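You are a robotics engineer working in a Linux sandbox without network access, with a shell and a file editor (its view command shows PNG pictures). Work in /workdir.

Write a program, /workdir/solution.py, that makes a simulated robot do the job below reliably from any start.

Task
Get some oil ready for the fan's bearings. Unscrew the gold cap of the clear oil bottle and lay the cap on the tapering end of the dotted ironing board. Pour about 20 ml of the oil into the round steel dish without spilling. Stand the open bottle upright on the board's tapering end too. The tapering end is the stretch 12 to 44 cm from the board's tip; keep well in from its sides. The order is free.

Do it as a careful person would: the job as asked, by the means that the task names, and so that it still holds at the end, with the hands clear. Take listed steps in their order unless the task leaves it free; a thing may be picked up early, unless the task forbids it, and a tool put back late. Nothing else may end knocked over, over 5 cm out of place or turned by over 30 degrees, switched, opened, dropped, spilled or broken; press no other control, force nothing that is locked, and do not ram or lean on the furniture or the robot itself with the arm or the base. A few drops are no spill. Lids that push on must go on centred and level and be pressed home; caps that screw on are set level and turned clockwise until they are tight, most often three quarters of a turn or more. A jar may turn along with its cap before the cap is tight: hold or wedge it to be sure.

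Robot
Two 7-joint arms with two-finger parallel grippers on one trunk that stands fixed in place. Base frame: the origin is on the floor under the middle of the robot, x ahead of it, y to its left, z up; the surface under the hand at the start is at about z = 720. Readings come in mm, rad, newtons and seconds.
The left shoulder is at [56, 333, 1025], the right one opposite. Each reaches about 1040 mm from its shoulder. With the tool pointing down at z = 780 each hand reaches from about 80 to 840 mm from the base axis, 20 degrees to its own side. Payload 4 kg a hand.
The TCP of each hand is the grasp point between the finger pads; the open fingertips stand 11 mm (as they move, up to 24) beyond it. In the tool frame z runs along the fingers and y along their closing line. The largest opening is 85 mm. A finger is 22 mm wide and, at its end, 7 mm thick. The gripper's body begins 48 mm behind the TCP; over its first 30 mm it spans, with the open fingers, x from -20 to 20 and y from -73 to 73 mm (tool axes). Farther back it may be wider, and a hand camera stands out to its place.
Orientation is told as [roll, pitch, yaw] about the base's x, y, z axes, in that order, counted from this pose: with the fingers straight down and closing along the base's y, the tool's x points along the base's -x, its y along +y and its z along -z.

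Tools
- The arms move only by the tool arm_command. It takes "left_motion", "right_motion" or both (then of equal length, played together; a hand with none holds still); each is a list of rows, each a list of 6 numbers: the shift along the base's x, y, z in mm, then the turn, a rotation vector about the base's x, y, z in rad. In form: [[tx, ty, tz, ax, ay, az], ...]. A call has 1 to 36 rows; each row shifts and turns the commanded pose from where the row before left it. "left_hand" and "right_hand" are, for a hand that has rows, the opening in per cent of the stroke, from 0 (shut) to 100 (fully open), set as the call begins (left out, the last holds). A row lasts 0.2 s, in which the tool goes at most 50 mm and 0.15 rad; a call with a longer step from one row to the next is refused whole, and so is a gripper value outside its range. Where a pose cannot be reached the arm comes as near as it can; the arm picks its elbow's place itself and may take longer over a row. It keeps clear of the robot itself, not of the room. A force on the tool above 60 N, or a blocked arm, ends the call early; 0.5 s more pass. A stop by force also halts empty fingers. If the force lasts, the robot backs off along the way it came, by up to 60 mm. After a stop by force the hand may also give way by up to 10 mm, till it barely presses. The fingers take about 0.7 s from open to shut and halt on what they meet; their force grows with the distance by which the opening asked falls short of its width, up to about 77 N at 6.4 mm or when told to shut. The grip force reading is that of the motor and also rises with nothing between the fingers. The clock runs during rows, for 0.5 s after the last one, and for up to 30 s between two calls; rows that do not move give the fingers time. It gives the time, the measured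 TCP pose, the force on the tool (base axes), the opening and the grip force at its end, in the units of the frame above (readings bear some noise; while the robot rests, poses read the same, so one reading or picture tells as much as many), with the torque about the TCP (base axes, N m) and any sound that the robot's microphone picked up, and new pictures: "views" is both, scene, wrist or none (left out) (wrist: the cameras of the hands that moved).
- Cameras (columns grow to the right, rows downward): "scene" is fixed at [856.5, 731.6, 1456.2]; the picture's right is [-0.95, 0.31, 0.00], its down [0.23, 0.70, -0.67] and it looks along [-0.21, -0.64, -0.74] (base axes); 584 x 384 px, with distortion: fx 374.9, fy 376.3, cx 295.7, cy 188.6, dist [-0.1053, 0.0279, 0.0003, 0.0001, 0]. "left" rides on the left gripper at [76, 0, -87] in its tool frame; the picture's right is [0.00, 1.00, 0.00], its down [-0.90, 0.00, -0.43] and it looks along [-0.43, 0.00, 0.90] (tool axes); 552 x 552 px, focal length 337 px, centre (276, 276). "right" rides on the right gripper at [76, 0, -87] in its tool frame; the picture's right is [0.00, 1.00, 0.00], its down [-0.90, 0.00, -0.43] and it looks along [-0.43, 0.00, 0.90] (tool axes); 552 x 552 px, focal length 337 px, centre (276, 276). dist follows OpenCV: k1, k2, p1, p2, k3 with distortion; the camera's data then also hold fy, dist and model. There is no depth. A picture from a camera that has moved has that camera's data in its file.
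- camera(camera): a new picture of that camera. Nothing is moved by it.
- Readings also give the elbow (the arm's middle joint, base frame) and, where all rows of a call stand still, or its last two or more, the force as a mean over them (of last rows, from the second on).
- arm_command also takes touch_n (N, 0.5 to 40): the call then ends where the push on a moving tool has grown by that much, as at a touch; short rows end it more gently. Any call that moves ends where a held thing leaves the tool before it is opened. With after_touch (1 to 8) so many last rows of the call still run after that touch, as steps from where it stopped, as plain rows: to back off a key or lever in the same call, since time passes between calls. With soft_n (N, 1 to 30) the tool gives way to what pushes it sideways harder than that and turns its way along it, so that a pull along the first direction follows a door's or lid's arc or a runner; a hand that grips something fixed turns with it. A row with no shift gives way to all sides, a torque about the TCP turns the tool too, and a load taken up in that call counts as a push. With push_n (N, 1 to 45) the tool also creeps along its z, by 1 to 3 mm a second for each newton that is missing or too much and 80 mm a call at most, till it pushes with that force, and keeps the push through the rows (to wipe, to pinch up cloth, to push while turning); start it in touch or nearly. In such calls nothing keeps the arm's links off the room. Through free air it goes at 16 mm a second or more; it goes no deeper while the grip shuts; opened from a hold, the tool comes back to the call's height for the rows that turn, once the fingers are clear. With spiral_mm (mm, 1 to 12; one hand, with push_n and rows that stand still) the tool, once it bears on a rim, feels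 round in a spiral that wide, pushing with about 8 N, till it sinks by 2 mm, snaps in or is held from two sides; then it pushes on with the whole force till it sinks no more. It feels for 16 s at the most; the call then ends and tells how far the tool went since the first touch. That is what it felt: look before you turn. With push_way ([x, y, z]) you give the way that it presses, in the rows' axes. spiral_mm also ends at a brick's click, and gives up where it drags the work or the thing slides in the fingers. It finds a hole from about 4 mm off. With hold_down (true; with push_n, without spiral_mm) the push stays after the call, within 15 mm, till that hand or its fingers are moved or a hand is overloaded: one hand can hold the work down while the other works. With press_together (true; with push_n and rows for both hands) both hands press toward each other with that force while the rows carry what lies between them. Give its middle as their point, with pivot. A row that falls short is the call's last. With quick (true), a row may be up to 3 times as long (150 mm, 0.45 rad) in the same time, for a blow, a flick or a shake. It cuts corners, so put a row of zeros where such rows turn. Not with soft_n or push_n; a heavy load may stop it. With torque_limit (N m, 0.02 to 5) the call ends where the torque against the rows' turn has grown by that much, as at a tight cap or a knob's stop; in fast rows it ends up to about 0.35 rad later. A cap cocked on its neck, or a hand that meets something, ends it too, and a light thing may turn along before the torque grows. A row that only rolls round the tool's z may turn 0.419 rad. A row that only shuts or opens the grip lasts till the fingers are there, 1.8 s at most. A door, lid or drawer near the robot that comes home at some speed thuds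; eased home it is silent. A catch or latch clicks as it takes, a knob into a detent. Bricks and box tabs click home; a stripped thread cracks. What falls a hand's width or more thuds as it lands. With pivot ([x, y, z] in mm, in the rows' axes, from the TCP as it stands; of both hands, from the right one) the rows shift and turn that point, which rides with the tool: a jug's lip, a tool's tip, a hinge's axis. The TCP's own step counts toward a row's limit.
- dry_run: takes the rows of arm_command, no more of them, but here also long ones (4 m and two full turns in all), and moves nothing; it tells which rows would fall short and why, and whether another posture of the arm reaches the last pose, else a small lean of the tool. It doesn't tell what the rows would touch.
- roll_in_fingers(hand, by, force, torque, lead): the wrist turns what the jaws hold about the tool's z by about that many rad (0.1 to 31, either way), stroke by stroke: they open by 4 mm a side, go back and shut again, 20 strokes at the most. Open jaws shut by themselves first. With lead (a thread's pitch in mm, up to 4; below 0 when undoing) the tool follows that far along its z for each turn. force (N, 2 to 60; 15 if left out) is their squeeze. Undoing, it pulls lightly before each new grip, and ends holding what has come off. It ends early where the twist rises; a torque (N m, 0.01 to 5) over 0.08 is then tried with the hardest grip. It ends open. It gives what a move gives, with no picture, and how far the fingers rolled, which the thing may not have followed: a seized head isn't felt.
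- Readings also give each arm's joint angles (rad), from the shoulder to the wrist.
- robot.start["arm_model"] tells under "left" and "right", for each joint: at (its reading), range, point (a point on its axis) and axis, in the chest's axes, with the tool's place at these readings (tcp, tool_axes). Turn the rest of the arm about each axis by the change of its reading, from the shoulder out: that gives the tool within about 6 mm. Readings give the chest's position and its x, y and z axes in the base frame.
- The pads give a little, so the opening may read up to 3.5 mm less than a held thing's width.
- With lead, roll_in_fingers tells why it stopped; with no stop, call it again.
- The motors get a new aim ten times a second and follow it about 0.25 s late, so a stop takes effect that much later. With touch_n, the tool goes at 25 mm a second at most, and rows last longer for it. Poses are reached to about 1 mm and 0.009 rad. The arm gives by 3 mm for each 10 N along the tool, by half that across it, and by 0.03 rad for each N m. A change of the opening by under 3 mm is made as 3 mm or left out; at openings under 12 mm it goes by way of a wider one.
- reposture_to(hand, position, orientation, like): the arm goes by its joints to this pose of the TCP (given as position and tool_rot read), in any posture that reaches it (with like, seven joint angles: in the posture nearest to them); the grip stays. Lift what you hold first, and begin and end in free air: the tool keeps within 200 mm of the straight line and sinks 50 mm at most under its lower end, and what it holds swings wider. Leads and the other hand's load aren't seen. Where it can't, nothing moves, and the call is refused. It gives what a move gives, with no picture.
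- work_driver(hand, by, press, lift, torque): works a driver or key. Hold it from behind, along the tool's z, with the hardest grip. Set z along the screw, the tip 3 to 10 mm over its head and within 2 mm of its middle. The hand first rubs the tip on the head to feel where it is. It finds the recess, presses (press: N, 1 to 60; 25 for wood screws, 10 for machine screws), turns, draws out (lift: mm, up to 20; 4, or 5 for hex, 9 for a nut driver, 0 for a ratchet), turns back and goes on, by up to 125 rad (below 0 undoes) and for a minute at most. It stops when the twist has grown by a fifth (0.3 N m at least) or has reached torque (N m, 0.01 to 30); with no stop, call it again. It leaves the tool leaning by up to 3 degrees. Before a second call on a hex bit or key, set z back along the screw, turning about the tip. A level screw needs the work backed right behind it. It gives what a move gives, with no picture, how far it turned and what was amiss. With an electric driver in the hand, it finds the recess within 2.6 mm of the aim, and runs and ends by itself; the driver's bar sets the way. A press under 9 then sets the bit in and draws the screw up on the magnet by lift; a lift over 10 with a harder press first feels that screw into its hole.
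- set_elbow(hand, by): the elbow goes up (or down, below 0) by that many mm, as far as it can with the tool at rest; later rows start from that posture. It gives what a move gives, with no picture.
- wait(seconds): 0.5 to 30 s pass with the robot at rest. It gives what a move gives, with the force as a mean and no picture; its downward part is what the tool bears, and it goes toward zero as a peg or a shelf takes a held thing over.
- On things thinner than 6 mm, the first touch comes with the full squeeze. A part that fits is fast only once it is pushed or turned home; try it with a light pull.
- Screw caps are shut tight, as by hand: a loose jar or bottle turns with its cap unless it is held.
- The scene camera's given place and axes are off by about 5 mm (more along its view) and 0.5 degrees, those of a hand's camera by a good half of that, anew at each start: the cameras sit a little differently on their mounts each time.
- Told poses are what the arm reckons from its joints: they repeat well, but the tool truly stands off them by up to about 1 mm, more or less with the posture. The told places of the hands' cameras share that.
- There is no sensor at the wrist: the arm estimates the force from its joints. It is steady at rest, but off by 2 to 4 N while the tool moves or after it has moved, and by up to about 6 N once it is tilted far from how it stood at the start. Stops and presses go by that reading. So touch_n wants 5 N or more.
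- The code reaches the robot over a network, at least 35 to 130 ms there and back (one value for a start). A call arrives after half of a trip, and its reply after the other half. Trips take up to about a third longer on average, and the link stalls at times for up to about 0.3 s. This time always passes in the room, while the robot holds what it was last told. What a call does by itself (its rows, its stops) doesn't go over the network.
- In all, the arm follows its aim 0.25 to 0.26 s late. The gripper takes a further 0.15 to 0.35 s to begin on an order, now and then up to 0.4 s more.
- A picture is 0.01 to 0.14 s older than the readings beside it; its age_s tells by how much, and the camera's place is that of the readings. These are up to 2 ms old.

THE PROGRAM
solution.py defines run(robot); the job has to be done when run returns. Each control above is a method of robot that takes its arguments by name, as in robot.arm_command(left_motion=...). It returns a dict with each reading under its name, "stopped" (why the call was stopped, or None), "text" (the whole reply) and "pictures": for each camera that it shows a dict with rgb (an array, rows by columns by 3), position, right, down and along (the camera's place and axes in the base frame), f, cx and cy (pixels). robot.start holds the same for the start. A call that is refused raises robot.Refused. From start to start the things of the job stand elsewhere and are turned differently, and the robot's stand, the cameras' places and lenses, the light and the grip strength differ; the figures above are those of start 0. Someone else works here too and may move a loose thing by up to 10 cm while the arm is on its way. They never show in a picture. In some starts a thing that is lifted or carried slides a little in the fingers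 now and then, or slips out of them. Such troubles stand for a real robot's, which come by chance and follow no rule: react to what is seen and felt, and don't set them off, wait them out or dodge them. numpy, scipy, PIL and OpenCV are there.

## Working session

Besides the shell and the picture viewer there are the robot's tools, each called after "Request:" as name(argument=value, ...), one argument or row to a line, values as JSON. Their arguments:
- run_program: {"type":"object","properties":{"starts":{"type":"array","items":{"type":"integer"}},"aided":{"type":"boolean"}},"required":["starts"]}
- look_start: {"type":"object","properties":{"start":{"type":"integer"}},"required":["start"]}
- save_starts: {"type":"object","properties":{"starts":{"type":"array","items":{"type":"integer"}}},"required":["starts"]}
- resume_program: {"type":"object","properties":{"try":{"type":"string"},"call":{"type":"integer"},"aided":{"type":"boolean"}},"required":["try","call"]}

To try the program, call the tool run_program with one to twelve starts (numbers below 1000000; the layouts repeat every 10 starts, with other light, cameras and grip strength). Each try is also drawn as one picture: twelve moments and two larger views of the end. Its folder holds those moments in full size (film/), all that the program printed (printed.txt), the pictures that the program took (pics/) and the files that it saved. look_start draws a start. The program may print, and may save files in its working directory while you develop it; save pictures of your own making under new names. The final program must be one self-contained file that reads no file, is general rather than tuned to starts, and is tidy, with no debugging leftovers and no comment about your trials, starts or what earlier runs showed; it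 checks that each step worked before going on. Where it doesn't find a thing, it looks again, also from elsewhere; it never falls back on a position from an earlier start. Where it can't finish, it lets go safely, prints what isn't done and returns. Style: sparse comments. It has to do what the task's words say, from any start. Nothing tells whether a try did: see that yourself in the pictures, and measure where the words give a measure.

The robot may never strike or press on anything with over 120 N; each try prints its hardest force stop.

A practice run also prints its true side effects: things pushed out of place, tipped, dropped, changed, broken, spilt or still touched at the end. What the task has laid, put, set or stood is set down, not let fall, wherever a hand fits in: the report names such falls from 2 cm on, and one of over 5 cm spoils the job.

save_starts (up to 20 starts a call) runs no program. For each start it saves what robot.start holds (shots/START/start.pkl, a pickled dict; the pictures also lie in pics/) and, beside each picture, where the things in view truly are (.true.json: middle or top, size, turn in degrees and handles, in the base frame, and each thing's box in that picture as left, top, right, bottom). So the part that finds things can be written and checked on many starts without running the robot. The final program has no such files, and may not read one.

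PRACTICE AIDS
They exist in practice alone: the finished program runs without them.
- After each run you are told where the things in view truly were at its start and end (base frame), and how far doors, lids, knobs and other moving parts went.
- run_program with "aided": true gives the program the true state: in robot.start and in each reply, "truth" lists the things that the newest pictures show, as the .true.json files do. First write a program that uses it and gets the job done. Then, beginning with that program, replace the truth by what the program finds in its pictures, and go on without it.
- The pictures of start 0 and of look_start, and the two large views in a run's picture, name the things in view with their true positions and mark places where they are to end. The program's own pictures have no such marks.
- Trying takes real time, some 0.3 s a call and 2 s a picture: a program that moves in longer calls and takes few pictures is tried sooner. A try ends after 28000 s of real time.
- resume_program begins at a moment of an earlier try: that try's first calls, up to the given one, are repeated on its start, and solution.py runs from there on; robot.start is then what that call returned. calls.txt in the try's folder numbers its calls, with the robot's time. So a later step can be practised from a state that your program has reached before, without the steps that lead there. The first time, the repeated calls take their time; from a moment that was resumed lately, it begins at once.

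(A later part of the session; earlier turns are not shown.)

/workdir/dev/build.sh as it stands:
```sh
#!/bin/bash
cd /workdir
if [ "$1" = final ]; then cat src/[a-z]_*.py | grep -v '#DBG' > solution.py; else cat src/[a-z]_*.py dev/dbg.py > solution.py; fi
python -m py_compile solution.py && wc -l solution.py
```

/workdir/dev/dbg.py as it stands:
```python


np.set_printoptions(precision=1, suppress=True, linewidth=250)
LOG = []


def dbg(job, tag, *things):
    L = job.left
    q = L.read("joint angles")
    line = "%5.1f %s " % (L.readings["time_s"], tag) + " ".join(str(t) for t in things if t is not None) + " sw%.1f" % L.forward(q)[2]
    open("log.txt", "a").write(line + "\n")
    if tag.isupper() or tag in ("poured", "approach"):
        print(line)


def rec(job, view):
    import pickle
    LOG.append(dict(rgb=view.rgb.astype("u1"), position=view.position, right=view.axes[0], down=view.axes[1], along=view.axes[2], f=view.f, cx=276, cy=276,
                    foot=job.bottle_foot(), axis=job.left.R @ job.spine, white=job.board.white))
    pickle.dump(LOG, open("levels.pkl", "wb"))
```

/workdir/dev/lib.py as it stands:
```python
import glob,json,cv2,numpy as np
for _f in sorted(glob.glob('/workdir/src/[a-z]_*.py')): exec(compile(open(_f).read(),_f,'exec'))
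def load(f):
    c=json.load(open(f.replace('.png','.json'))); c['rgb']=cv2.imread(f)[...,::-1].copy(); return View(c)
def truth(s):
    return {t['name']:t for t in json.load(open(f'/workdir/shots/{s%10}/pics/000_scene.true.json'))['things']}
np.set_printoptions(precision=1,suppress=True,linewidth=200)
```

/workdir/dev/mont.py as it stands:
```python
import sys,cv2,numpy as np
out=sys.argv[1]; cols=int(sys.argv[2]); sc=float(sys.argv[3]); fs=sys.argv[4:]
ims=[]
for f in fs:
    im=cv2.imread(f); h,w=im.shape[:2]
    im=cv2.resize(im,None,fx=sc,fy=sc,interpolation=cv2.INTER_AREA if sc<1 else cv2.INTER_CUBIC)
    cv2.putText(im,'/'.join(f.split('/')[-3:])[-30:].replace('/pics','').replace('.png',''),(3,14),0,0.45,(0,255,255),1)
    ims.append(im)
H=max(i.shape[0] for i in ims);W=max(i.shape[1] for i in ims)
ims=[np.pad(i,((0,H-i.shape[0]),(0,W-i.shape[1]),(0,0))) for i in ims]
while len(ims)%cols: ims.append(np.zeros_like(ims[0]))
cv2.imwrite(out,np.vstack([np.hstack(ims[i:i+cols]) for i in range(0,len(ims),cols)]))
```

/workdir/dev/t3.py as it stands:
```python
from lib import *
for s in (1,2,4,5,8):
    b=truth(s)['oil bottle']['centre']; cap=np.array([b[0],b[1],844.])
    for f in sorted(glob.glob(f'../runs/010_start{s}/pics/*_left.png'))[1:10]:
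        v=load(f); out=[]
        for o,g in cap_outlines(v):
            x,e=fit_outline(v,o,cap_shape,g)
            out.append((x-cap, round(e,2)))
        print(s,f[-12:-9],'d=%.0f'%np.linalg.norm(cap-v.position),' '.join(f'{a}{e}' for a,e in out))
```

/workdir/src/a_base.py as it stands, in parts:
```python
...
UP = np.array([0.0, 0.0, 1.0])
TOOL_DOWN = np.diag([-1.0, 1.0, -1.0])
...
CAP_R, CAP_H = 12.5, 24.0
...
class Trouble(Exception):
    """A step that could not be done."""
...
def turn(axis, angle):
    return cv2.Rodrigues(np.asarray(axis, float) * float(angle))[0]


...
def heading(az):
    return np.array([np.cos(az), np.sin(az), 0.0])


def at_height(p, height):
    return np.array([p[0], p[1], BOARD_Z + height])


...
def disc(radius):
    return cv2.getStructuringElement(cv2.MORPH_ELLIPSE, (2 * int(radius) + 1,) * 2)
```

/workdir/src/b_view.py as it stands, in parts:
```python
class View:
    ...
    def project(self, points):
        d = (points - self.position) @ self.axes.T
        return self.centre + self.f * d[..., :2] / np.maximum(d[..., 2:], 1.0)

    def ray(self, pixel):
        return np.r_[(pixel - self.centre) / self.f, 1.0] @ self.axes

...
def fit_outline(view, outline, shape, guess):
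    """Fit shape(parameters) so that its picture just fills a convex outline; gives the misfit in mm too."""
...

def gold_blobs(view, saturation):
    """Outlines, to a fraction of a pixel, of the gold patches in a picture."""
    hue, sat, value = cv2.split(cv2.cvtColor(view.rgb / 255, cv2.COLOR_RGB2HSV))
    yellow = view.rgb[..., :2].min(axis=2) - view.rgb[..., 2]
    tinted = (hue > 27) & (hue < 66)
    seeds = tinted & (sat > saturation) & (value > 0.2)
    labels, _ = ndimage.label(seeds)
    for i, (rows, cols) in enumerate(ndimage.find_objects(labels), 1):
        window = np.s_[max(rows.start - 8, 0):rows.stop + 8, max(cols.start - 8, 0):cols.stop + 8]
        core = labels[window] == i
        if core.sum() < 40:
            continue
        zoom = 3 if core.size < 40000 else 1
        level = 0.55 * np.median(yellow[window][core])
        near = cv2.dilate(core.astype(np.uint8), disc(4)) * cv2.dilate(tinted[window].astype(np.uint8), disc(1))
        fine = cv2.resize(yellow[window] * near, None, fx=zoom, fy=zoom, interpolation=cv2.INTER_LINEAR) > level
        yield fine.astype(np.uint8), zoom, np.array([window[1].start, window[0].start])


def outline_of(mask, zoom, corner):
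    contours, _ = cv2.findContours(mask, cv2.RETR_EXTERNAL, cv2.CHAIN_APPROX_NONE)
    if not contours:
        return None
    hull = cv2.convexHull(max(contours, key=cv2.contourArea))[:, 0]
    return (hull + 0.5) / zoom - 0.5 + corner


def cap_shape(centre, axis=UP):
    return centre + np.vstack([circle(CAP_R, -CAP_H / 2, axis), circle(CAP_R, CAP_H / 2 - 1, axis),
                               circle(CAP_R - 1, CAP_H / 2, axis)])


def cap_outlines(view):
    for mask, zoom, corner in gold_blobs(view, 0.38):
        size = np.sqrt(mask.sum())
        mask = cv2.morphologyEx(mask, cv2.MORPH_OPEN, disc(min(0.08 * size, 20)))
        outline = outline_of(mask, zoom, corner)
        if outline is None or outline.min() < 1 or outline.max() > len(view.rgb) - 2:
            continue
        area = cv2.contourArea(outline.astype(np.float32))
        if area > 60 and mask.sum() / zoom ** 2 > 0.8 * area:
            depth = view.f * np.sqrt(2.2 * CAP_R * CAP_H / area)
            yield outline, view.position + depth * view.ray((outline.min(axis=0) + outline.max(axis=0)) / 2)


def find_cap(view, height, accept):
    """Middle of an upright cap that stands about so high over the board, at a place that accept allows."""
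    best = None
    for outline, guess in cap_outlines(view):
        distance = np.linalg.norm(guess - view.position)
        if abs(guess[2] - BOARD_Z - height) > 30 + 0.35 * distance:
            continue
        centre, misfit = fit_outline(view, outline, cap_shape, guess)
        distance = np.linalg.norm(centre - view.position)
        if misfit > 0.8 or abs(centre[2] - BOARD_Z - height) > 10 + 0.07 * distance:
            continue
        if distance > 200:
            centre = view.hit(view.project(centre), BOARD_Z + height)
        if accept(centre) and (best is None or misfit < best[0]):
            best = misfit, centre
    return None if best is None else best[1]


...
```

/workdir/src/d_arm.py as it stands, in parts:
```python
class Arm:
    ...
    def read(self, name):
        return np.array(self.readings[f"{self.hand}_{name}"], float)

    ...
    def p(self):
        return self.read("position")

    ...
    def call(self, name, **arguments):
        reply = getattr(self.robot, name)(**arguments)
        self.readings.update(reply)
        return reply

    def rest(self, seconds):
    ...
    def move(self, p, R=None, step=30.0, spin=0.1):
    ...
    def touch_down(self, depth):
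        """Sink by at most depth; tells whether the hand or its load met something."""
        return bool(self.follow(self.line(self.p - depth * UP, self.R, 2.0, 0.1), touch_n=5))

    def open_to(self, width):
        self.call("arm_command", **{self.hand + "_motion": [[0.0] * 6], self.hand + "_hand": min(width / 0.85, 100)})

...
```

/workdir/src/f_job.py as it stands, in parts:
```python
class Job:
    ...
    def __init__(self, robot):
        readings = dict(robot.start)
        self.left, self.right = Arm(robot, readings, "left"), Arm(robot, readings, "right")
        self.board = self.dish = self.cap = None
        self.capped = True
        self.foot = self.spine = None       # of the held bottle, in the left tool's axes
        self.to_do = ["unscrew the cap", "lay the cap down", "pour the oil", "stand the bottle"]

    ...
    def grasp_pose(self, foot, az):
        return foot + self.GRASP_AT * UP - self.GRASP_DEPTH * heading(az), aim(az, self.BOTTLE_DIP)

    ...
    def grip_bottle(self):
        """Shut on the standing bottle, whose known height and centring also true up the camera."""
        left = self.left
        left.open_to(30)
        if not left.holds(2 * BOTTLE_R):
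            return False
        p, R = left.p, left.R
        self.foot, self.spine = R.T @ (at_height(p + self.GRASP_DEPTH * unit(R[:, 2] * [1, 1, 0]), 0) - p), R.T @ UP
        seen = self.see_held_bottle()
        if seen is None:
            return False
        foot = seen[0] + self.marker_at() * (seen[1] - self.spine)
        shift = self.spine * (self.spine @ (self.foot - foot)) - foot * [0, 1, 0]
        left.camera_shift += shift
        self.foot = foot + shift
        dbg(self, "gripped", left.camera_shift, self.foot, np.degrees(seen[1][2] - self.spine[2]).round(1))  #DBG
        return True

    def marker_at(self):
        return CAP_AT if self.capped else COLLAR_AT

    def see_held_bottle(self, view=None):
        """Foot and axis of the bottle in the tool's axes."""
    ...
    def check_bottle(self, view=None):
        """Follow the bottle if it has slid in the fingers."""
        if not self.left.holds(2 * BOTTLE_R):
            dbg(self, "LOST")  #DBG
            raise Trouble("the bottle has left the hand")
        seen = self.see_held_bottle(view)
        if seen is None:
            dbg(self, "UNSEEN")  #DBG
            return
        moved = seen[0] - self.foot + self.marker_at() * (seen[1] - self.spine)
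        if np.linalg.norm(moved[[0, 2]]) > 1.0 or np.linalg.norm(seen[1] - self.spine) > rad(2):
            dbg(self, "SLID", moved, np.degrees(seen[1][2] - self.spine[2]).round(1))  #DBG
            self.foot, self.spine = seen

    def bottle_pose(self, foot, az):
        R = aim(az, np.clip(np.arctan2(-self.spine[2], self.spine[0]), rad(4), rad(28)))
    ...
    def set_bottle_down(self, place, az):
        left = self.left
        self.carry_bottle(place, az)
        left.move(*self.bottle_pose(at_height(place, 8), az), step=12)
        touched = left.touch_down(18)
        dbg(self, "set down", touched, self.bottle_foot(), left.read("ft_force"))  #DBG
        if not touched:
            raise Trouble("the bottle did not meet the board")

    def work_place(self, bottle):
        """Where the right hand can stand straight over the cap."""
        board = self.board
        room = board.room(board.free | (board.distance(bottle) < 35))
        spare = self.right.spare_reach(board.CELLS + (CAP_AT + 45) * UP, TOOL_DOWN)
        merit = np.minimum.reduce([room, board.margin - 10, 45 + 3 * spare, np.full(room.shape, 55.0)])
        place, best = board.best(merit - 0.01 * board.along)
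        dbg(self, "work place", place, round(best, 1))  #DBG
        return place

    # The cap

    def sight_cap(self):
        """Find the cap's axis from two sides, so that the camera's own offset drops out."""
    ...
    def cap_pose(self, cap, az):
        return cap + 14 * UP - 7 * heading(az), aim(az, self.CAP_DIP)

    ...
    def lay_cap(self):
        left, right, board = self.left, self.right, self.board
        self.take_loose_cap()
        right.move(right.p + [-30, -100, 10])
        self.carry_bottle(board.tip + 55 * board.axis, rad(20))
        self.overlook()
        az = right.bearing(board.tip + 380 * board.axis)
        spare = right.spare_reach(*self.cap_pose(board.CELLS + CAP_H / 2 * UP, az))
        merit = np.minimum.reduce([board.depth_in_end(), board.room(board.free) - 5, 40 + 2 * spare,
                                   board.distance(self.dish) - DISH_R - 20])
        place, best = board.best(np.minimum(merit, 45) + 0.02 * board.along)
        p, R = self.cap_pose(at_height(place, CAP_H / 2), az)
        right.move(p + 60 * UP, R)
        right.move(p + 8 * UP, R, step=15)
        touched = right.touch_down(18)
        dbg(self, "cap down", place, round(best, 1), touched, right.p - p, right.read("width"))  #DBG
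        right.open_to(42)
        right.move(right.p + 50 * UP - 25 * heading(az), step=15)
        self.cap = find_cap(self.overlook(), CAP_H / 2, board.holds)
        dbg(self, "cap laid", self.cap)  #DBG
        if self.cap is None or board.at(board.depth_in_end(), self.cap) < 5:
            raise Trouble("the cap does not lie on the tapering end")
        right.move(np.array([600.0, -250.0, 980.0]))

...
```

```bash
cd /workdir; wc -l src/*; for s in 21 23; do cat runs/011_start$s/log.txt; done; ls runs/011_start21/pics | grep png | tr '\n' ' '; python dev/mont.py dev/m2.png 4 0.7 $(ls runs/011_start21/pics/*.png | tail -4) $(ls runs/011_start23/pics/*.png | tail -4)
```

```text
   65 src/a_base.py
  170 src/b_view.py
  112 src/c_board.py
  120 src/d_arm.py
   10 src/e_pour.py
  384 src/f_job.py
  861 total
 37.7 survey [811.4 511.7 720. ] [916.5 313.  720. ] 0.73 [array([1000.1,   38.4,  844. ])] sw-0.9
 49.8 gripped [-1.7  0.3  0.4] [-65.5   0.   19.9] -0.0 sw-1.0
 49.8 work place [ 683. -114.  720.] 40.8 sw-1.0
 60.6 set down True [ 684.  -114.1  719.8] [-2.3  2.2  1.4] sw-0.9
 71.1 sight [ 686.2 -115.3    3.1    1.9] [3.1 1.9 2.7] [ 0.7 -0.8  2.3] [-0.4  0.  -0.2 -0.3  0.5  0.3] sw-0.9
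100.2 roll it has come off its thread and is still held [-1.2 -0.7 18.2] 24.0 65.0 sw-0.9
116.1 cap up [0.4 1.3 3. ] 24.4 39.4 sw-0.9
129.9 overlook [918.2 309.6 720. ] 0.67 sw-1.0
140.4 cap down [807. 119. 720.] 52.8 True [-0.  -1.  -0.6] 24.4 sw-1.0
145.3 overlook [918.  309.5 720. ] 0.68 sw-1.0
145.3 cap laid  sw-1.0
 37.1 survey [814.5 508.9 720. ] [934.5 217.5 720. ] 0.86 [array([681.4, 106.9, 844. ]), array([682.9, 111.8, 844. ])] sw-0.9
 50.9 gripped [-2.8 -1.1  0.6] [-65.4  -0.   20.2] 0.4 sw-1.2
 50.9 work place [ 684. -117.  720.] 40.8 sw-1.2
 60.6 set down True [ 684.1 -118.1  720.2] [3.5 0.7 1.6] sw-1.2
 71.2 sight [ 686.3 -119.6   -1.2   -1.1] [-1.2 -1.1  5.9] [ 0.3 -0.5  2.5] [-0.2 -0.  -0.1 -0.2  0.2  0.2] sw-1.2
100.2 roll it has come off its thread and is still held [-0.3  1.4 18.3] 23.9 60.5 sw-1.2
117.2 cap up [ 0.1 -0.9  2.8] 24.3 35.8 sw-1.1
127.3 SLID [-8.1  0.1 -9.3] -6.0 sw-1.2
130.6 overlook [933.7 218.7 720. ] 0.82 sw-1.2
000_left.png 000_right.png 000_scene.png 008_left.png 011_left.png 014_left.png 018_left.png 021_left.png 023_left.png 025_left.png 027_left.png 030_left.png 032_left.png 035_left.png 041_right.png 044_right.png 046_right.png 055_left.png 063_left.png 066_left.png 069_left.png 071_right.png 080_right.png 
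```

View /workdir/dev/m2.png

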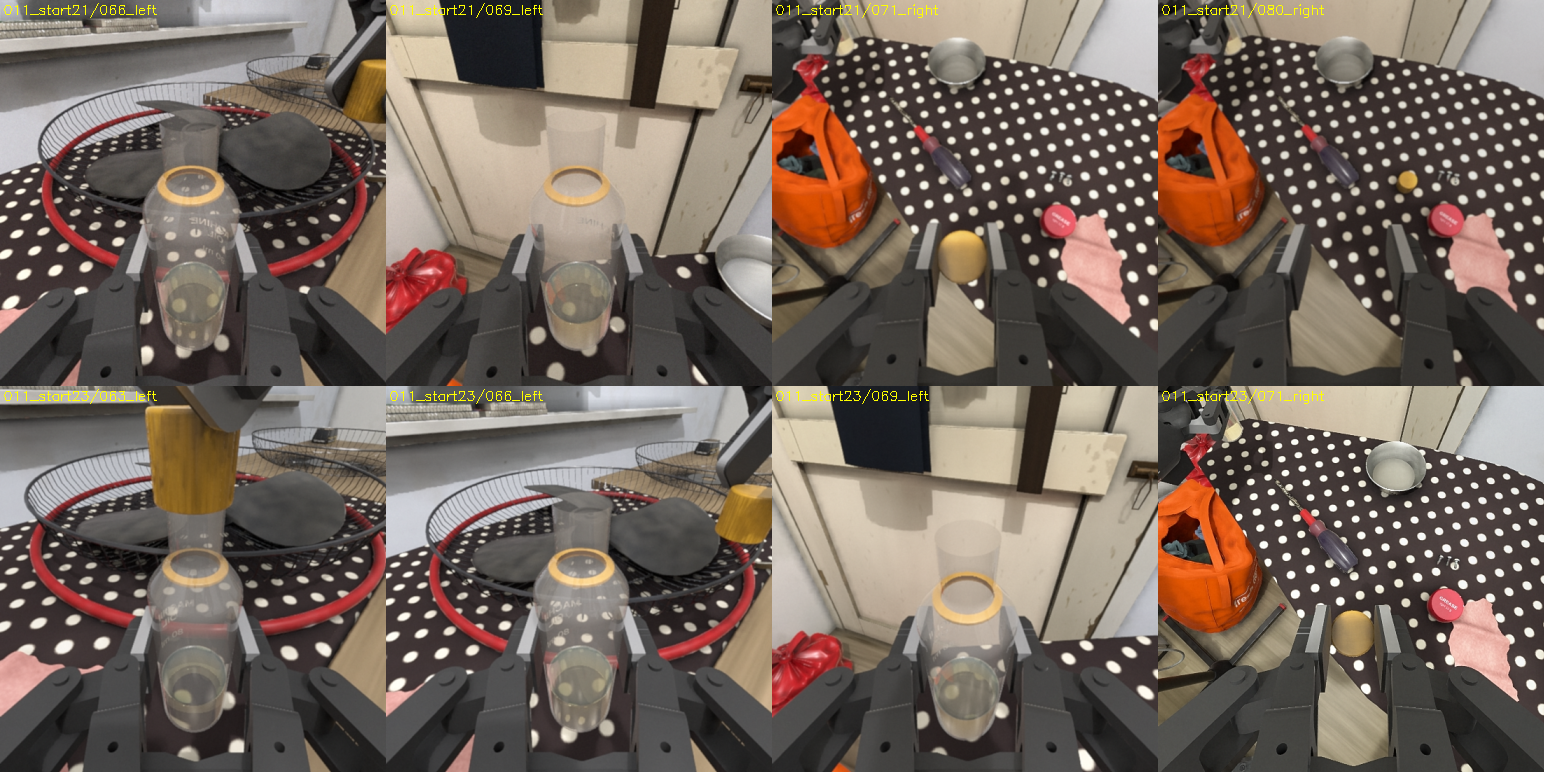

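```bash
cd /workdir/dev; cat > t10.py <<'E'
from lib import *
v=load('../runs/011_start21/pics/080_right.png'); cap=np.array([805,117,732.])
for o,g in cap_outlines(v):
    if np.linalg.norm(v.project(g)-v.project(cap))<20: print(g,fit_outline(v,o,cap_shape,g))
ims=[]
for f,c,r in [('../runs/011_start21/pics/080_right.png',v.project(cap),22),('../runs/011_start21/pics/071_right.png',(272,365),60),('../runs/011_start23/pics/071_right.png',(278,355),60),('../runs/011_start23/pics/046_right.png',(276,300),60)]:
    w=load(f); p=cv2.getRectSubPix(w.rgb,(2*r,2*r),tuple(map(float,c))); y=p[...,:2].min(2)-p[...,2]; s=cv2.cvtColor(p/255,cv2.COLOR_RGB2HSV)
    ims.append(np.vstack([cv2.resize(i.clip(0,255).astype('u1'),(260,260),interpolation=cv2.INTER_NEAREST) for i in (p[...,::-1],np.dstack([y*2]*3),np.dstack([s[...,1]*255]*3))]))
cv2.imwrite('m2.png',np.hstack(ims))
E
python t10.py
```

```text
[818.3 115.2 703.9] (array([825.6, 115.4, 686.3]), np.float64(1.4170115640276277))
```

View /workdir/dev/m2.png

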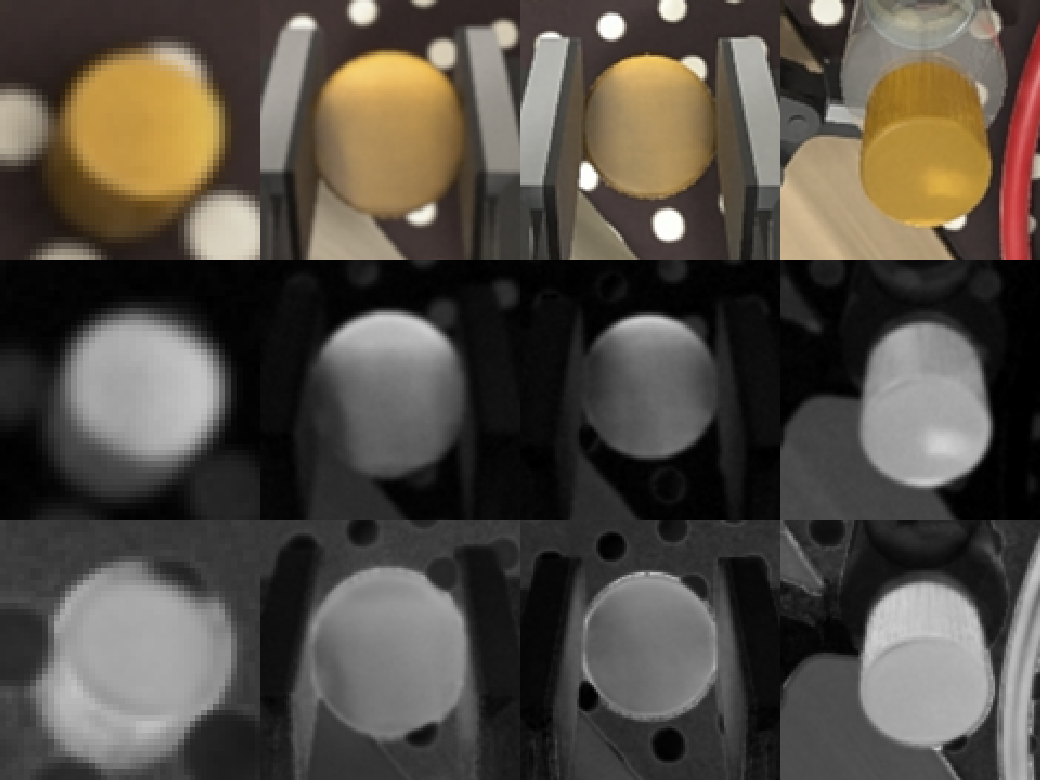

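```bash
cd /workdir/src; python - <<'E'
s=open('b_view.py').read()
a=s.index('def gold_blobs'); b=s.index('def outline_of')
s=s[:a]+s[b:]
a=s.index('def cap_outlines'); b=s.index('def find_cap(')
s=s[:a]+'''def cap_outlines(view):
    """Outline of each compact gold patch, and where a cap of that size would be."""
    hue, sat, value = cv2.split(cv2.cvtColor(view.rgb / 255, cv2.COLOR_RGB2HSV))
    yellow = view.rgb[..., :2].min(axis=2) - view.rgb[..., 2]
    tinted = (hue > 27) & (hue < 66) & (value > 0.15)
    for least in (0.36, 0.46, 0.58):
        labels, _ = ndimage.label(tinted & (sat > least))
        for i, (rows, cols) in enumerate(ndimage.find_objects(labels), 1):
            window = np.s_[max(rows.start - 8, 0):rows.stop + 8, max(cols.start - 8, 0):cols.stop + 8]
            core = labels[window] == i
            if core.sum() < 50 or core.size > 50000 or np.percentile(sat[window][core], 85) < 0.42:
                continue
            strength = yellow[window] / np.median(yellow[window][core])
            gold = np.maximum(strength / 0.55, np.minimum(sat[window] / 0.66, strength / 0.2))
            gold *= cv2.dilate(core.astype(np.uint8), disc(3)) * cv2.dilate(tinted[window].astype(np.uint8), disc(1))
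            mask = (cv2.resize(gold, None, fx=3, fy=3, interpolation=cv2.INTER_LINEAR) > 1).astype(np.uint8)
            mask = cv2.morphologyEx(mask, cv2.MORPH_OPEN, disc(min(0.08 * np.sqrt(mask.sum()), 20)))
            outline = outline_of(mask, 3, np.array([window[1].start, window[0].start]))
            if outline is None or outline.min() < 1 or outline.max() > len(view.rgb) - 2:
                continue
            area = cv2.contourArea(outline.astype(np.float32))
            if area > 60 and mask.sum() / 9 > 0.8 * area:
                depth = view.f * np.sqrt(2.2 * CAP_R * CAP_H / area)
                yield outline, view.position + depth * view.ray((outline.min(axis=0) + outline.max(axis=0)) / 2)


'''+s[b:]
s=s.replace("if misfit > 0.8 or abs(","if misfit > 0.35 + distance / 500 or abs(")
s=s.replace('''    for outline, guess in cap_outlines(view):
        if np.linalg.norm(guess - expected) < 50:
            x, misfit = fit_outline(view, outline, lambda x: cap_shape(x[:3], turn(lean_axis, x[3] / 50) @ axis),
                                    np.r_[guess, 0.0])
            if misfit < 0.4:
                return x[:3], turn(lean_axis, x[3] / 50) @ axis
    return None
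''','''    fits = [fit_outline(view, outline, lambda x: cap_shape(x[:3], turn(lean_axis, x[3] / 50) @ axis), np.r_[guess, 0.0])
            for outline, guess in cap_outlines(view) if np.linalg.norm(guess - expected) < 50]
    x, misfit = min(fits, key=lambda fit: fit[1], default=(None, np.inf))
    return (x[:3], turn(lean_axis, x[3] / 50) @ axis) if misfit < 0.4 else None
''')
open('b_view.py','w').write(s)

s=open('f_job.py').read()
s=s.replace("return cap + 14 * UP - 7 * heading(az)","return cap + 10 * UP - 7 * heading(az)")
s=s.replace("""        right.move(p + 60 * UP, R)
        right.move(p + 8 * UP, R, step=15)
        touched = right.touch_down(18)
""","""        right.move(p + 60 * UP, R)
        right.move(p + 32 * UP, R, step=15)
        touched = right.touch_down(42)
""")
s=s.replace("""at_height(place, 8), az), step=12)
        touched = left.touch_down(18)""","""at_height(place, 15), az), step=12)
        touched = left.touch_down(30)""")
s=s.replace("""            raise Trouble("the bottle did not meet the board")
""","""            raise Trouble("the bottle did not meet the board")
        self.check_bottle()
        if self.slid:
            self.reseat(az)

    def reseat(self, az):
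        \"\"\"Let the bottle stand by itself and take it afresh.\"\"\"
        left = self.left
        left.open_to(54)
        seen = self.see_held_bottle()
        foot = left.p + left.R @ (self.foot if seen is None else seen[0] + self.marker_at() * (seen[1] - left.R.T @ UP))
        left.move(*self.grasp_pose(at_height(foot, 0), az), step=8, spin=0.04)
        if not self.grip_bottle():
            raise Trouble("the bottle could not be taken afresh")
""")
s=s.replace("""            self.foot, self.spine = seen
""","""            self.foot, self.spine = seen
            self.slid = True
""")
s=s.replace("""        self.foot = foot + shift
        dbg""","""        self.foot, self.slid = foot + shift, False
        dbg""")
s=s.replace("        self.capped = True\n","        self.capped, self.slid = True, False\n")
open('f_job.py','w').write(s)
s=open('d_arm.py').read()
s=s.replace("""        self.readings.update(reply)
""","""        self.readings.update(reply)
        trace(self, name, arguments, reply)  #DBG
""")
open('d_arm.py','w').write(s)
E
cat >> ../dev/dbg.py <<'E'


def trace(arm, name, args, reply):
    r = arm.readings
    line = "%6.1f %s %s n=%d p=%s w=%s g=%s F=%s %s" % (r["time_s"], arm.hand[0], name[:6], len(args.get(arm.hand + "_motion", [])), r[arm.hand + "_position"], r[arm.hand + "_width"],
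            r[arm.hand + "_grasp_force"], r[arm.hand + "_ft_force"], reply["stopped"] or "")
    for t in reply.get("truth") or []:
        if t["name"] in ("oil bottle", "oil bottle cap"):
            hand = "left" if t["name"] == "oil bottle" else "right"
            R = Rotation.from_euler("xyz", r[hand + "_tool_rot"]).as_matrix() @ TOOL_DOWN
            line += " | %s %s tilt %s rel %s" % (t["name"][-3:], t["centre"], t["tilt"], (np.array(t["centre"]) - r[hand + "_position"]) @ R)
    line += " ".join(l for l in reply["text"].split("\n") if "sound" in l or "heard" in l)
    open("trace.txt", "a").write(line + "\n")
E
cd ../dev; python t10.py; python t3.py 2>&1 | python -c "
import sys,re
for l in sys.stdin:
    good=[m for m in re.findall(r'(\[[^\]]*\])([\d.]+)',l) if float(m[1])<1.2]
    print(l[:12],[g[0].replace(' ',',').replace(',,',',')+g[1] for g in good][:3]) if '009' in l[:6] or '021' in l[:6] else None"; ./build.sh
```

```text
[808.2 115.3 725.6] (array([810.3, 115.6, 717.5]), np.float64(0.9383421460004884))
[808.5 115.3 724.8] (array([810.5, 115.6, 716.9]), np.float64(0.9428542929386767))
[809.6 115.3 721.6] (array([811.2, 115.6, 714.9]), np.float64(0.9538883737004038))
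1 009 d=474  []
1 021 d=83 [ ['[-1.6,0.2,1.3]0.1', '[-1.6,0.2,1.3]0.1', '[-0.5,-0.2,0.2]0.74']
2 009 d=474  []
2 021 d=83 [ ['[-0.5,0.4,1.5]0.08', '[-0.5,0.4,1.5]0.08', '[-0.5,0.4,1.5]0.08']
4 009 d=377  ['[,1.7,,4.5,-13.6]0.32', '[-1.2,1.3,-1.9]0.27']
4 021 d=82 [ ['[,6.2,0.1,-4.5]0.08', '[,6.4,0.,-4.7]0.48', '[10.2,-0.7,-8.3]1.03']
5 009 d=473  []
5 021 d=82 [ ['[,7.1,-2.3,-2.8]0.09', '[,7.1,-2.3,-2.8]0.09', '[,7.2,-2.4,-2.9]0.09']
8 009 d=358  ['[,3.,,-2.6,-11.3]0.17', '[,3.,,-2.8,-12.7]0.16']
8 021 d=82 [ ['[,3.9,-0.4,2.7]0.08', '[,4.2,-0.6,2.4]0.31', '[,6.2,-1.4,0.5]0.78']
900 solution.py
```

Request:
run_program(
  starts=[23,21],
  aided=true,
)

```text
start 23: the program ran to its end; ended at 58 s after 30 calls; force stops 0; side effects: oil bottle is still touched; picture: runs/012_start23/film.png
truly, at the start (base frame, mm): oil bottle middle [682.0, 112.0, 786.0], turned 139.0 degrees; ironing board nose top [845.0, 240.0, 720.0], turned -90.0 degrees; steel parts dish middle [932.0, 220.0, 733.0], turned 115.0 degrees; fan motor middle [303.0, 491.0, 1073.0], turned to -0.0 degrees (shut -42.0, open 42.0); swing knob middle [353.0, 528.0, 1118.0], slid to 0.0 (shut 0.0, open 9.0); motor cover middle [247.0, 449.0, 1106.0], turned -53.0 degrees; tilt neck middle [271.0, 467.0, 996.0], turned to 25.0 degrees (shut 0.0, open 25.0); motor shaft middle [225.0, 432.0, 1119.0], turned to -0.0 degrees (shut 0.0, open 360.0); speed dial middle [313.0, 436.0, 861.0], turned to 0.0 degrees (shut 0.0, open 135.0); fan column middle [283.0, 475.0, 772.0], slid to -0.0 (shut -100.0, open 150.0); fan cord middle [357.0, 492.0, 749.0]; oil bottle cap middle [682.0, 112.0, 844.0], turned 140.0 degrees; fan plug middle [308.0, 563.0, 761.0], turned -160.0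 degrees
truly, at the end (base frame, mm): oil bottle middle [685.0, -117.0, 788.0], turned 90.0 degrees; ironing board nose top [845.0, 240.0, 720.0], turned -90.0 degrees; steel parts dish middle [932.0, 220.0, 733.0], turned 115.0 degrees; oil bottle cap middle [680.0, -110.0, 845.0], turned 90.0 degrees; pink rag middle [769.0, -24.0, 722.0], its own corners [[694.0, -35.0, 720.0], [745.0, -92.0, 721.0], [835.0, -10.0, 720.0], [801.0, 41.0, 720.0]], 100% lying open; grease tin lid middle [790.0, 45.0, 737.0], turned -90.0 degrees; grease tin middle [790.0, 45.0, 730.0], turned -90.0 degrees; fan propeller middle [889.0, -361.0, 756.0], turned -40.0 degrees; rim ring middle [885.0, -340.0, 727.0], turned -90.0 degrees; front guard middle [888.0, -345.0, 756.0], turned -90.0 degrees; small oil cup middle [520.0, -500.0, 734.0], turned -90.0 degrees; rim ring clip middle [644.0, -466.0, 727.0], turned to 80.0 degrees (shut 0.0, open 80.0); cross-head screwdriver middle [782.0, 271.0, 733.0], turned 76.0 degrees; grease brush middle [484.0, -600.0, 724.0], turned -90.0 degrees; guard nut middle [570.0, -640.0, 728.0], turned -90.0 degrees
truly, parts that move: fan motor turns from -42 (shut) to 42 (open) degrees: -0 at the start, -0 to -0 on the way, -0 at the end; swing knob slides from 0 (shut) to 9 (open) mm: 0 at the start, 0 to 0 on the way, 0 at the end; tilt neck turns from 0 (shut) to 25 (open) degrees: 25 at the start, 25 to 25 on the way, 25 at the end; motor shaft turns from 0 (shut) to 360 (open) degrees: -0 at the start, -0 to -0 on the way, -0 at the end; speed dial turns from 0 (shut) to 135 (open) degrees: 0 at the start, 0 to 0 on the way, 0 at the end; fan column slides from -100 (shut) to 150 (open) mm: -0 at the start, -0 to -0 on the way, -0 at the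 end; rim ring clip turns from 0 (shut) to 80 (open) degrees: 80 at the start, 80 to 80 on the way, 80 at the end
 51.2 UNSEEN  sw-1.2
 54.9 UNSEEN  sw-1.1
move short left [ 680.2 -113.2  803.1] [ 682.7 -115.2  825.3] None [ 1.2  1.5  1.1  1.7  0.  -1.3 -1.1]
move short left [ 680.2 -113.2  803.1] [ 685.3 -116.9  825.2] stopped in row 3 (left hand): the arm was blocked; the commanded pose is now the measured one [ 1.1  1.5  1.1  1.7  0.  -1.3 -1.1]
Stopped: the left hand did not get to [ 680. -113.  803.]: stopped in row 3 (left hand): the arm was blocked; the commanded pose is now the measured one. Not done: unscrew the cap, lay the cap down, pour the oil, stand the bottle.

start 21: the program ran to its end; ended at 235 s after 118 calls; force stops 0; side effects: none; picture: runs/012_start21/film.png
truly, at the start (base frame, mm): oil bottle middle [1001.0, 38.0, 786.0], turned 32.0 degrees; ironing board nose top [845.0, 240.0, 720.0], turned -90.0 degrees; steel parts dish middle [918.0, 313.0, 733.0], turned -96.0 degrees; fan motor middle [303.0, 491.0, 1073.0], turned to -0.0 degrees (shut -42.0, open 42.0); tilt neck middle [271.0, 467.0, 996.0], turned to 25.0 degrees (shut 0.0, open 25.0); motor cover middle [247.0, 449.0, 1106.0], turned -53.0 degrees; swing knob middle [353.0, 528.0, 1118.0], slid to 0.0 (shut 0.0, open 9.0); motor shaft middle [225.0, 432.0, 1119.0], turned to -0.0 degrees (shut 0.0, open 360.0); speed dial middle [313.0, 436.0, 861.0], turned to 0.0 degrees (shut 0.0, open 135.0); fan column middle [284.0, 475.0, 772.0], slid to -0.0 (shut -100.0, open 150.0); fan cord middle [357.0, 492.0, 749.0]; fan plug middle [308.0, 563.0, 761.0], turned -160.0 degrees
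truly, at the end (base frame, mm): oil bottle middle [856.0, 206.0, 786.0], turned 39.0 degrees; ironing board nose top [845.0, 240.0, 720.0], turned -90.0 degrees; steel parts dish middle [918.0, 313.0, 733.0], turned -96.0 degrees; cross-head screwdriver middle [782.0, 271.0, 733.0], turned 76.0 degrees; oil bottle cap middle [814.0, 125.0, 732.0], turned -86.0 degrees; grease tin lid middle [790.0, 45.0, 737.0], turned -90.0 degrees; cover screw middle [847.0, 83.0, 723.0], turned -80.0 degrees; grease tin middle [790.0, 45.0, 730.0], turned -90.0 degrees; cover screw middle [853.0, 72.0, 723.0], turned -73.0 degrees; cover screw middle [856.0, 61.0, 723.0], turned -65.0 degrees; pink rag middle [769.0, -24.0, 722.0], its own corners [[694.0, -35.0, 720.0], [745.0, -92.0, 721.0], [835.0, -10.0, 720.0], [801.0, 41.0, 720.0]], 100% lying open; small oil cup middle [520.0, -500.0, 734.0], turned -90.0 degrees; fan propeller middle [889.0, -361.0, 756.0], turned -40.0 degrees; front guard middle [888.0, -345.0, 756.0], turned -90.0 degrees; rim ring middle [885.0, -340.0, 727.0], turned -90.0 degrees
truly, parts that move: fan motor turns from -42 (shut) to 42 (open) degrees: -0 at the start, -0 to -0 on the way, -0 at the end; tilt neck turns from 0 (shut) to 25 (open) degrees: 25 at the start, 25 to 25 on the way, 25 at the end; swing knob slides from 0 (shut) to 9 (open) mm: 0 at the start, 0 to 0 on the way, 0 at the end; motor shaft turns from 0 (shut) to 360 (open) degrees: -0 at the start, -0 to -0 on the way, -0 at the end; speed dial turns from 0 (shut) to 135 (open) degrees: 0 at the start, 0 to 0 on the way, 0 at the end; fan column slides from -100 (shut) to 150 (open) mm: -0 at the start, -0 to -0 on the way, -0 at the end; rim ring clip turns from 0 (shut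) to 80 (open) degrees: 80 at the start, 80 to 80 on the way, 80 at the end; door bolt slides from 0 (shut) to 34 (open) mm: 0 at the start, 0 to 0 on the way, 0 at the end
192.5 poured [95.2 95. ] 15.3 sw-0.9
228.8 poured [96.2 96.3] 20.6 sw-0.9
```

```bash
cd /workdir; cat runs/012_start21/log.txt | tail -16; tail -8 runs/012_start23/trace.txt | cut -c1-260; python dev/mont.py dev/m2.png 4 0.7 $(ls runs/012_start23/pics/*.png | tail -3) $(ls runs/012_start21/pics/*.png | tail -13 | sed -n '1p;5p;8p;12p;13p')
```

```text
127.9 overlook [919. 309. 720.] 0.67 sw-1.0
136.8 cap down [815. 125. 720.] 52.7 True [ 0.8 -0.2  3.5] 24.4 sw-1.0
141.9 overlook [918.5 310.  720. ] 0.69 sw-1.0
141.9 cap laid [819.  124.5 732. ] sw-1.0
146.2 home [856. 206. 720.] 57.0 sw-1.0
153.8 set down True [856.5 206.8 720.2] [-1.8  4.4  0.9] sw-0.9
155.9 level 34.0 0.07 sw-0.9
164.6 dish at pour [18.  6.  0.] 0.47 sw-0.3
190.4 set down True [856.  205.7 720.1] [-1.7  4.5  0.7] sw-0.9
192.5 level 18.9 0.061 sw-0.9
192.5 poured [95.2 95. ] 15.3 sw-0.9
200.9 dish at pour [18.2  5.3  0. ] 0.41 sw-0.4
226.7 set down True [856.2 206.3 720.2] [0.5 4.  0.8] sw-0.9
228.8 level 13.8 0.046 sw-0.9
228.8 poured [96.2 96.3] 20.6 sw-0.9
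233.0 left [856.2 206.2 720.2] (array([856.8, 206.1, 827.1]), array([ 0., -0.,  1.])) sw-0.9
  42.9 l arm_co n=3 p=[622.4, 103.2, 800.4] w=85.1 g=0.1 F=[1.3, -0.6, 4.1]  | tle [682.0, 112.0, 786.0] tilt 0 rel [-1.7 -3.1 61.8] | cap [682.0, 112.0, 844.0] tilt 0 rel [ 470.6 -128.4  176.2]
  44.4 l arm_co n=3 p=[646.1, 106.9, 794.0] w=85.1 g=0.0 F=[1.0, -1.4, 1.4]  | tle [682.0, 112.0, 786.0] tilt 0 rel [-0.2 -1.6 37.1] | cap [682.0, 112.0, 844.0] tilt 0 rel [ 470.7 -128.4  176.2]
  46.0 l arm_co n=3 p=[673.7, 108.5, 787.7] w=85.1 g=0.1 F=[0.1, -0.7, 1.5]  | tle [682.0, 112.0, 786.0] tilt 0 rel [ 0.1 -2.7  8.8] | cap [682.0, 112.0, 844.0] tilt 0 rel [ 470.7 -128.4  176.2]
  48.6 l arm_co n=1 p=[673.7, 108.8, 788.1] w=37.6 g=59.9 F=[1.4, 0.6, 2.4]  | tle [682.0, 111.0, 787.0] tilt 1 rel [ 0.7 -1.4  8.5] | cap [683.0, 110.0, 845.0] tilt 1 rel [ 469.4 -126.6  175.1]
  51.2 l arm_co n=6 p=[674.4, 108.4, 833.4] w=37.2 g=58.7 F=[1.6, -0.8, 2.1]  | tle [676.0, 110.0, 796.0] tilt 12 rel [-36.2  -1.3   9.4] | cap [664.0, 109.0, 853.0] tilt 12 rel [ 459.1 -142.2  167.4]
  54.9 l arm_co n=14 p=[679.3, -111.7, 832.4] w=37.2 g=58.7 F=[2.5, 0.4, 0.6]  | tle [680.0, -112.0, 795.0] tilt 12 rel [-36.4  -0.3   8.5] | cap [672.0, -103.0, 851.0] tilt 12 rel [279.1 -30.3 169. ]
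  56.5 l arm_co n=4 p=[682.7, -115.2, 825.3] w=37.2 g=58.3 F=[-0.1, 3.9, 25.4]  | tle [683.0, -115.0, 788.0] tilt 10 rel [-36.6  -0.3   7.1] | cap [676.0, -108.0, 845.0] tilt 10 rel [277.2 -23.8 175.4]
  58.2 l arm_co n=3 p=[685.3, -116.9, 825.2] w=37.2 g=58.0 F=[1.1, 1.1, 4.8] stopped in row 3 (left hand): the arm was blocked; the commanded pose is now the measured one | tle [685.0, -117.0, 788.0] tilt 8 rel [-36.7   0.    6.3] | cap [679.0, -110.0, 845.0] 
```

View /workdir/dev/m2.png

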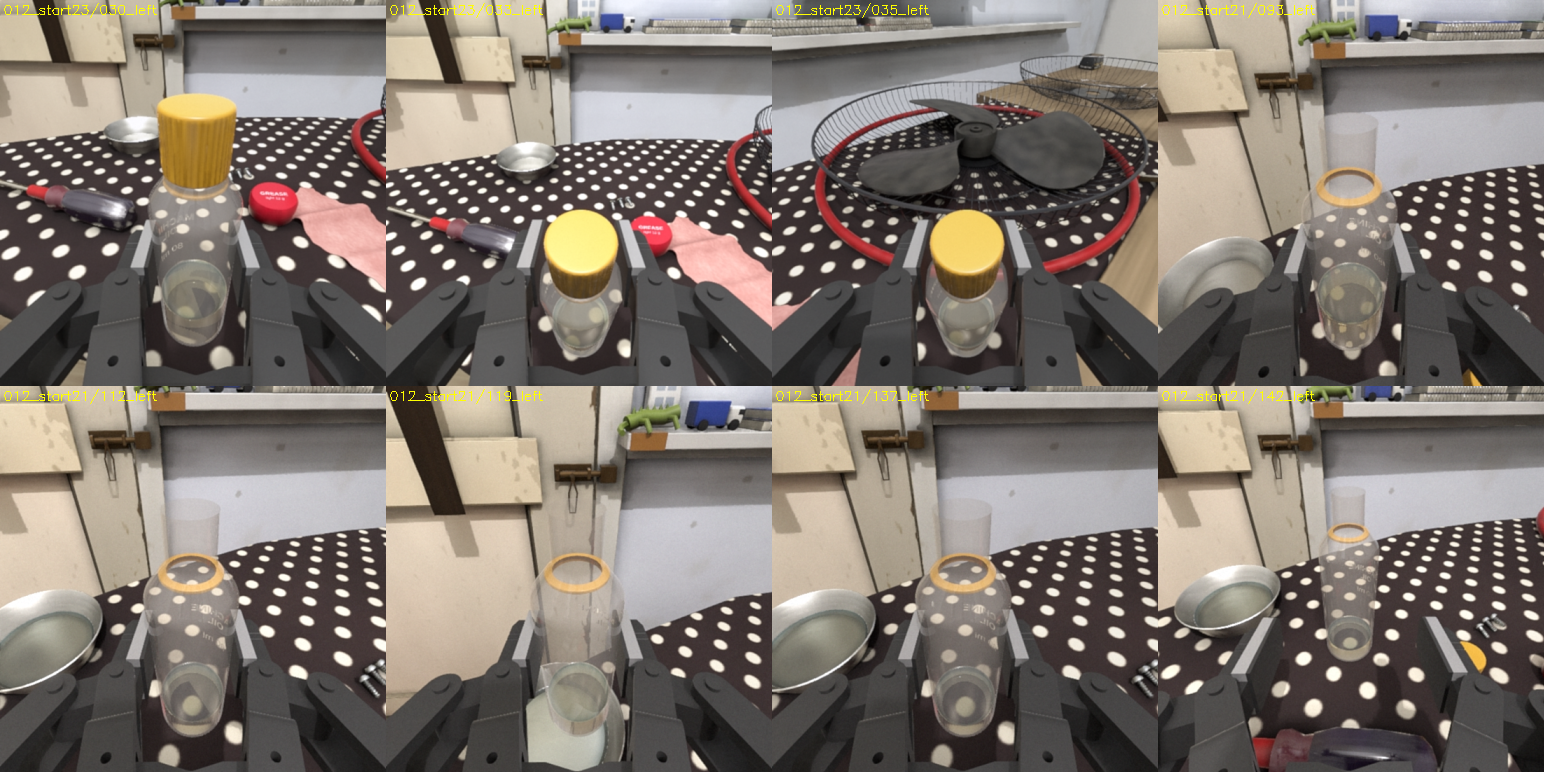

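```bash
cd /workdir/dev; cat > t11.py <<'E'
from lib import *
for n in ('030','033','035'):
    v=load(f'../runs/012_start23/pics/{n}_left.png')
    for o,g in cap_outlines(v):
        if np.linalg.norm(g-v.position)<160:
            x,e=fit_outline(v,o,lambda x: cap_shape(x[:3], turn(v.axes[0], x[3] / 50) @ UP), np.r_[g, 0.0])
            print(n,g,x,np.degrees(x[3]/50).round(1),round(e,2),o.min(0),o.max(0))
v=load('../runs/012_start23/pics/033_left.png'); p=v.rgb[280:450,200:360]; y=p[...,:2].min(2)-p[...,2]; s=cv2.cvtColor(p/255,cv2.COLOR_RGB2HSV)
print(s[110:140:6,80].round(2).tolist(),y[110:140:6,80],y[60,80],s[60,80].tolist())
w=load('../runs/012_start21/pics/'+sorted(glob.glob('../runs/012_start21/pics/*.png'))[-6].split('/')[-1])
E
python t11.py; ls ../runs/012_start21/pics/*.png | tail -14 | sed 's/.*\///' | tr '\n' ' '; python mont.py m2.png 3 0.8 ../runs/012_start21/pics/{100,121}_left.png ../runs/012_start21/pics/081_right.png 2>/dev/null; grep -n "n=1[0-9]\|n=[2-9]" ../runs/012_start21/trace.txt | tail -22 | cut -c1-110
```

```text
030 [674.4 107.1 849. ] [680.6 107.8 847.   -0.3] -0.4 0.12 [223.7 133.7] [336.7 268.3]
030 [675.4 107.2 848.4] [681.  107.9 846.6  -0.4] -0.5 0.39 [223.7 135. ] [336.7 268.3]
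030 [678.6 107.5 844.5] [683.1 108.2 844.6  -7.1] -8.1 0.56 [224. 153.] [336.  268.3]
033 [669.1 107.2 851.6] [666.8 107.  852.8  28.5] 32.6 0.5 [225.3 299.3] [330.7 395. ]
035 [ 674.1 -108.1  850.6] [ 672.4 -106.3  852.8   26.6] 30.5 0.44 [225.7 299. ] [330.7 403.3]
035 [ 674.1 -108.1  850.6] [ 672.4 -106.3  852.8   26.6] 30.5 0.44 [225.7 299. ] [330.7 403.3]
035 [ 682.2 -116.1  812.5] [ 676.  -110.3  830.7   24.9] 28.5 2.52 [228.3 362. ] [326.  425.3]
[[42.11000061035156, 0.44999998807907104, 0.9900000095367432], [36.619998931884766, 0.699999988079071, 0.4300000071525574], [36.209999084472656, 0.6200000047683716, 0.36000001430511475], [35.59000015258789, 0.6299999952316284, 0.36000001430511475], [36.0, 0.5799999833106995, 0.3400000035762787]] [80. 47. 35. 35. 30.] 102.0 [54.159278869628906, 0.444881796836853, 0.9960784316062927]
090_left.png 093_left.png 095_left.png 098_left.png 109_left.png 112_left.png 114_left.png 116_left.png 119_left.png 122_left.png 132_left.png 135_left.png 137_left.png 142_left.png 50: 157.8 l arm_co n=6 p=[848.0, 207.9, 833.6] w=37.9 g=63.0 F=[-0.2, 4.3, -1.5]  | tle [856.0, 207.0, 831.0] 
51: 159.7 l arm_co n=6 p=[909.3, 297.9, 833.5] w=37.9 g=62.8 F=[0.1, 3.4, -0.8]  | tle [918.0, 298.0, 831.0] t
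53: 164.6 l arm_co n=15 p=[915.1, 235.7, 808.2] w=37.9 g=62.8 F=[-0.4, 4.6, -1.2]  | tle [924.0, 235.0, 806.0]
54: 166.5 l arm_co n=5 p=[918.8, 232.8, 808.8] w=37.9 g=62.8 F=[-0.2, 2.6, -0.1]  | tle [927.0, 232.0, 807.0] 
55: 171.0 l arm_co n=20 p=[920.1, 234.5, 819.3] w=37.9 g=62.1 F=[2.2, 4.4, -0.8]  | tle [928.0, 234.0, 817.0] 
57: 178.9 l arm_co n=9 p=[914.9, 235.5, 807.7] w=37.9 g=62.3 F=[-1.0, 3.7, 0.2]  | tle [923.0, 235.0, 805.0] t
59: 184.2 l arm_co n=15 p=[909.5, 297.0, 833.4] w=37.9 g=62.1 F=[-0.5, 3.6, -2.7]  | tle [918.0, 297.0, 831.0]
60: 185.9 l arm_co n=6 p=[847.9, 207.6, 833.8] w=37.9 g=62.2 F=[-0.7, 4.5, -2.5]  | tle [856.0, 206.0, 832.0] 
61: 187.4 l arm_co n=4 p=[847.9, 206.1, 804.0] w=37.9 g=62.1 F=[-0.6, 3.8, 1.2]  | tle [856.0, 205.0, 802.0] t
62: 190.4 l arm_co n=16 p=[847.4, 206.8, 788.8] w=37.9 g=62.2 F=[-1.7, 4.5, 0.7] stopped in row 12 (left hand)
64: 194.3 l arm_co n=6 p=[846.9, 206.7, 833.2] w=37.9 g=61.7 F=[-1.3, 3.5, -1.8]  | tle [855.0, 205.0, 831.0] 
65: 196.5 l arm_co n=7 p=[910.2, 298.6, 833.4] w=37.9 g=61.7 F=[0.6, 3.5, -0.6]  | tle [919.0, 298.0, 831.0] t
67: 200.9 l arm_co n=15 p=[915.9, 236.1, 808.3] w=37.9 g=61.5 F=[1.4, 2.7, -0.6]  | tle [924.0, 235.0, 806.0] 
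68: 202.6 l arm_co n=5 p=[917.7, 233.4, 808.9] w=37.9 g=62.2 F=[-0.9, 3.0, -2.0]  | tle [926.0, 233.0, 807.0] 
69: 207.7 l arm_co n=22 p=[920.8, 233.6, 819.2] w=37.9 g=62.5 F=[0.5, 2.7, -0.6]  | tle [929.0, 233.0, 817.0] 
71: 215.6 l arm_co n=9 p=[915.0, 236.1, 807.7] w=37.6 g=61.9 F=[0.0, 3.5, -1.3]  | tle [924.0, 236.0, 806.0] t
73: 220.8 l arm_co n=15 p=[908.8, 296.9, 832.7] w=37.6 g=61.9 F=[-0.7, 3.1, -1.6]  | tle [917.0, 296.0, 830.0]
74: 222.5 l arm_co n=6 p=[848.0, 207.4, 834.6] w=37.6 g=61.8 F=[-0.5, 3.4, -0.2]  | tle [856.0, 206.0, 832.0] 
75: 224.0 l arm_co n=4 p=[848.1, 206.5, 802.9] w=37.6 g=61.9 F=[-1.5, 4.5, -1.4]  | tle [856.0, 205.0, 801.0] 
76: 226.7 l arm_co n=16 p=[847.8, 207.0, 788.9] w=37.6 g=61.8 F=[0.5, 4.0, 0.8] stopped in row 11 (left hand):
80: 233.0 l arm_co n=6 p=[790.1, 216.2, 801.4] w=70.3 g=0.0 F=[-1.2, 4.6, 0.1]  | tle [856.0, 206.0, 786.0] ti
81: 234.6 l arm_co n=5 p=[760.5, 220.3, 917.3] w=70.3 g=0.0 F=[-0.7, 3.9, -0.7]  | tle [856.0, 206.0, 786.0] t
```

```bash
cd /workdir/dev; python mont.py m2.png 3 0.8 ../runs/012_start21/pics/{098,122,095}_left.png
```

```text
(no output)
```

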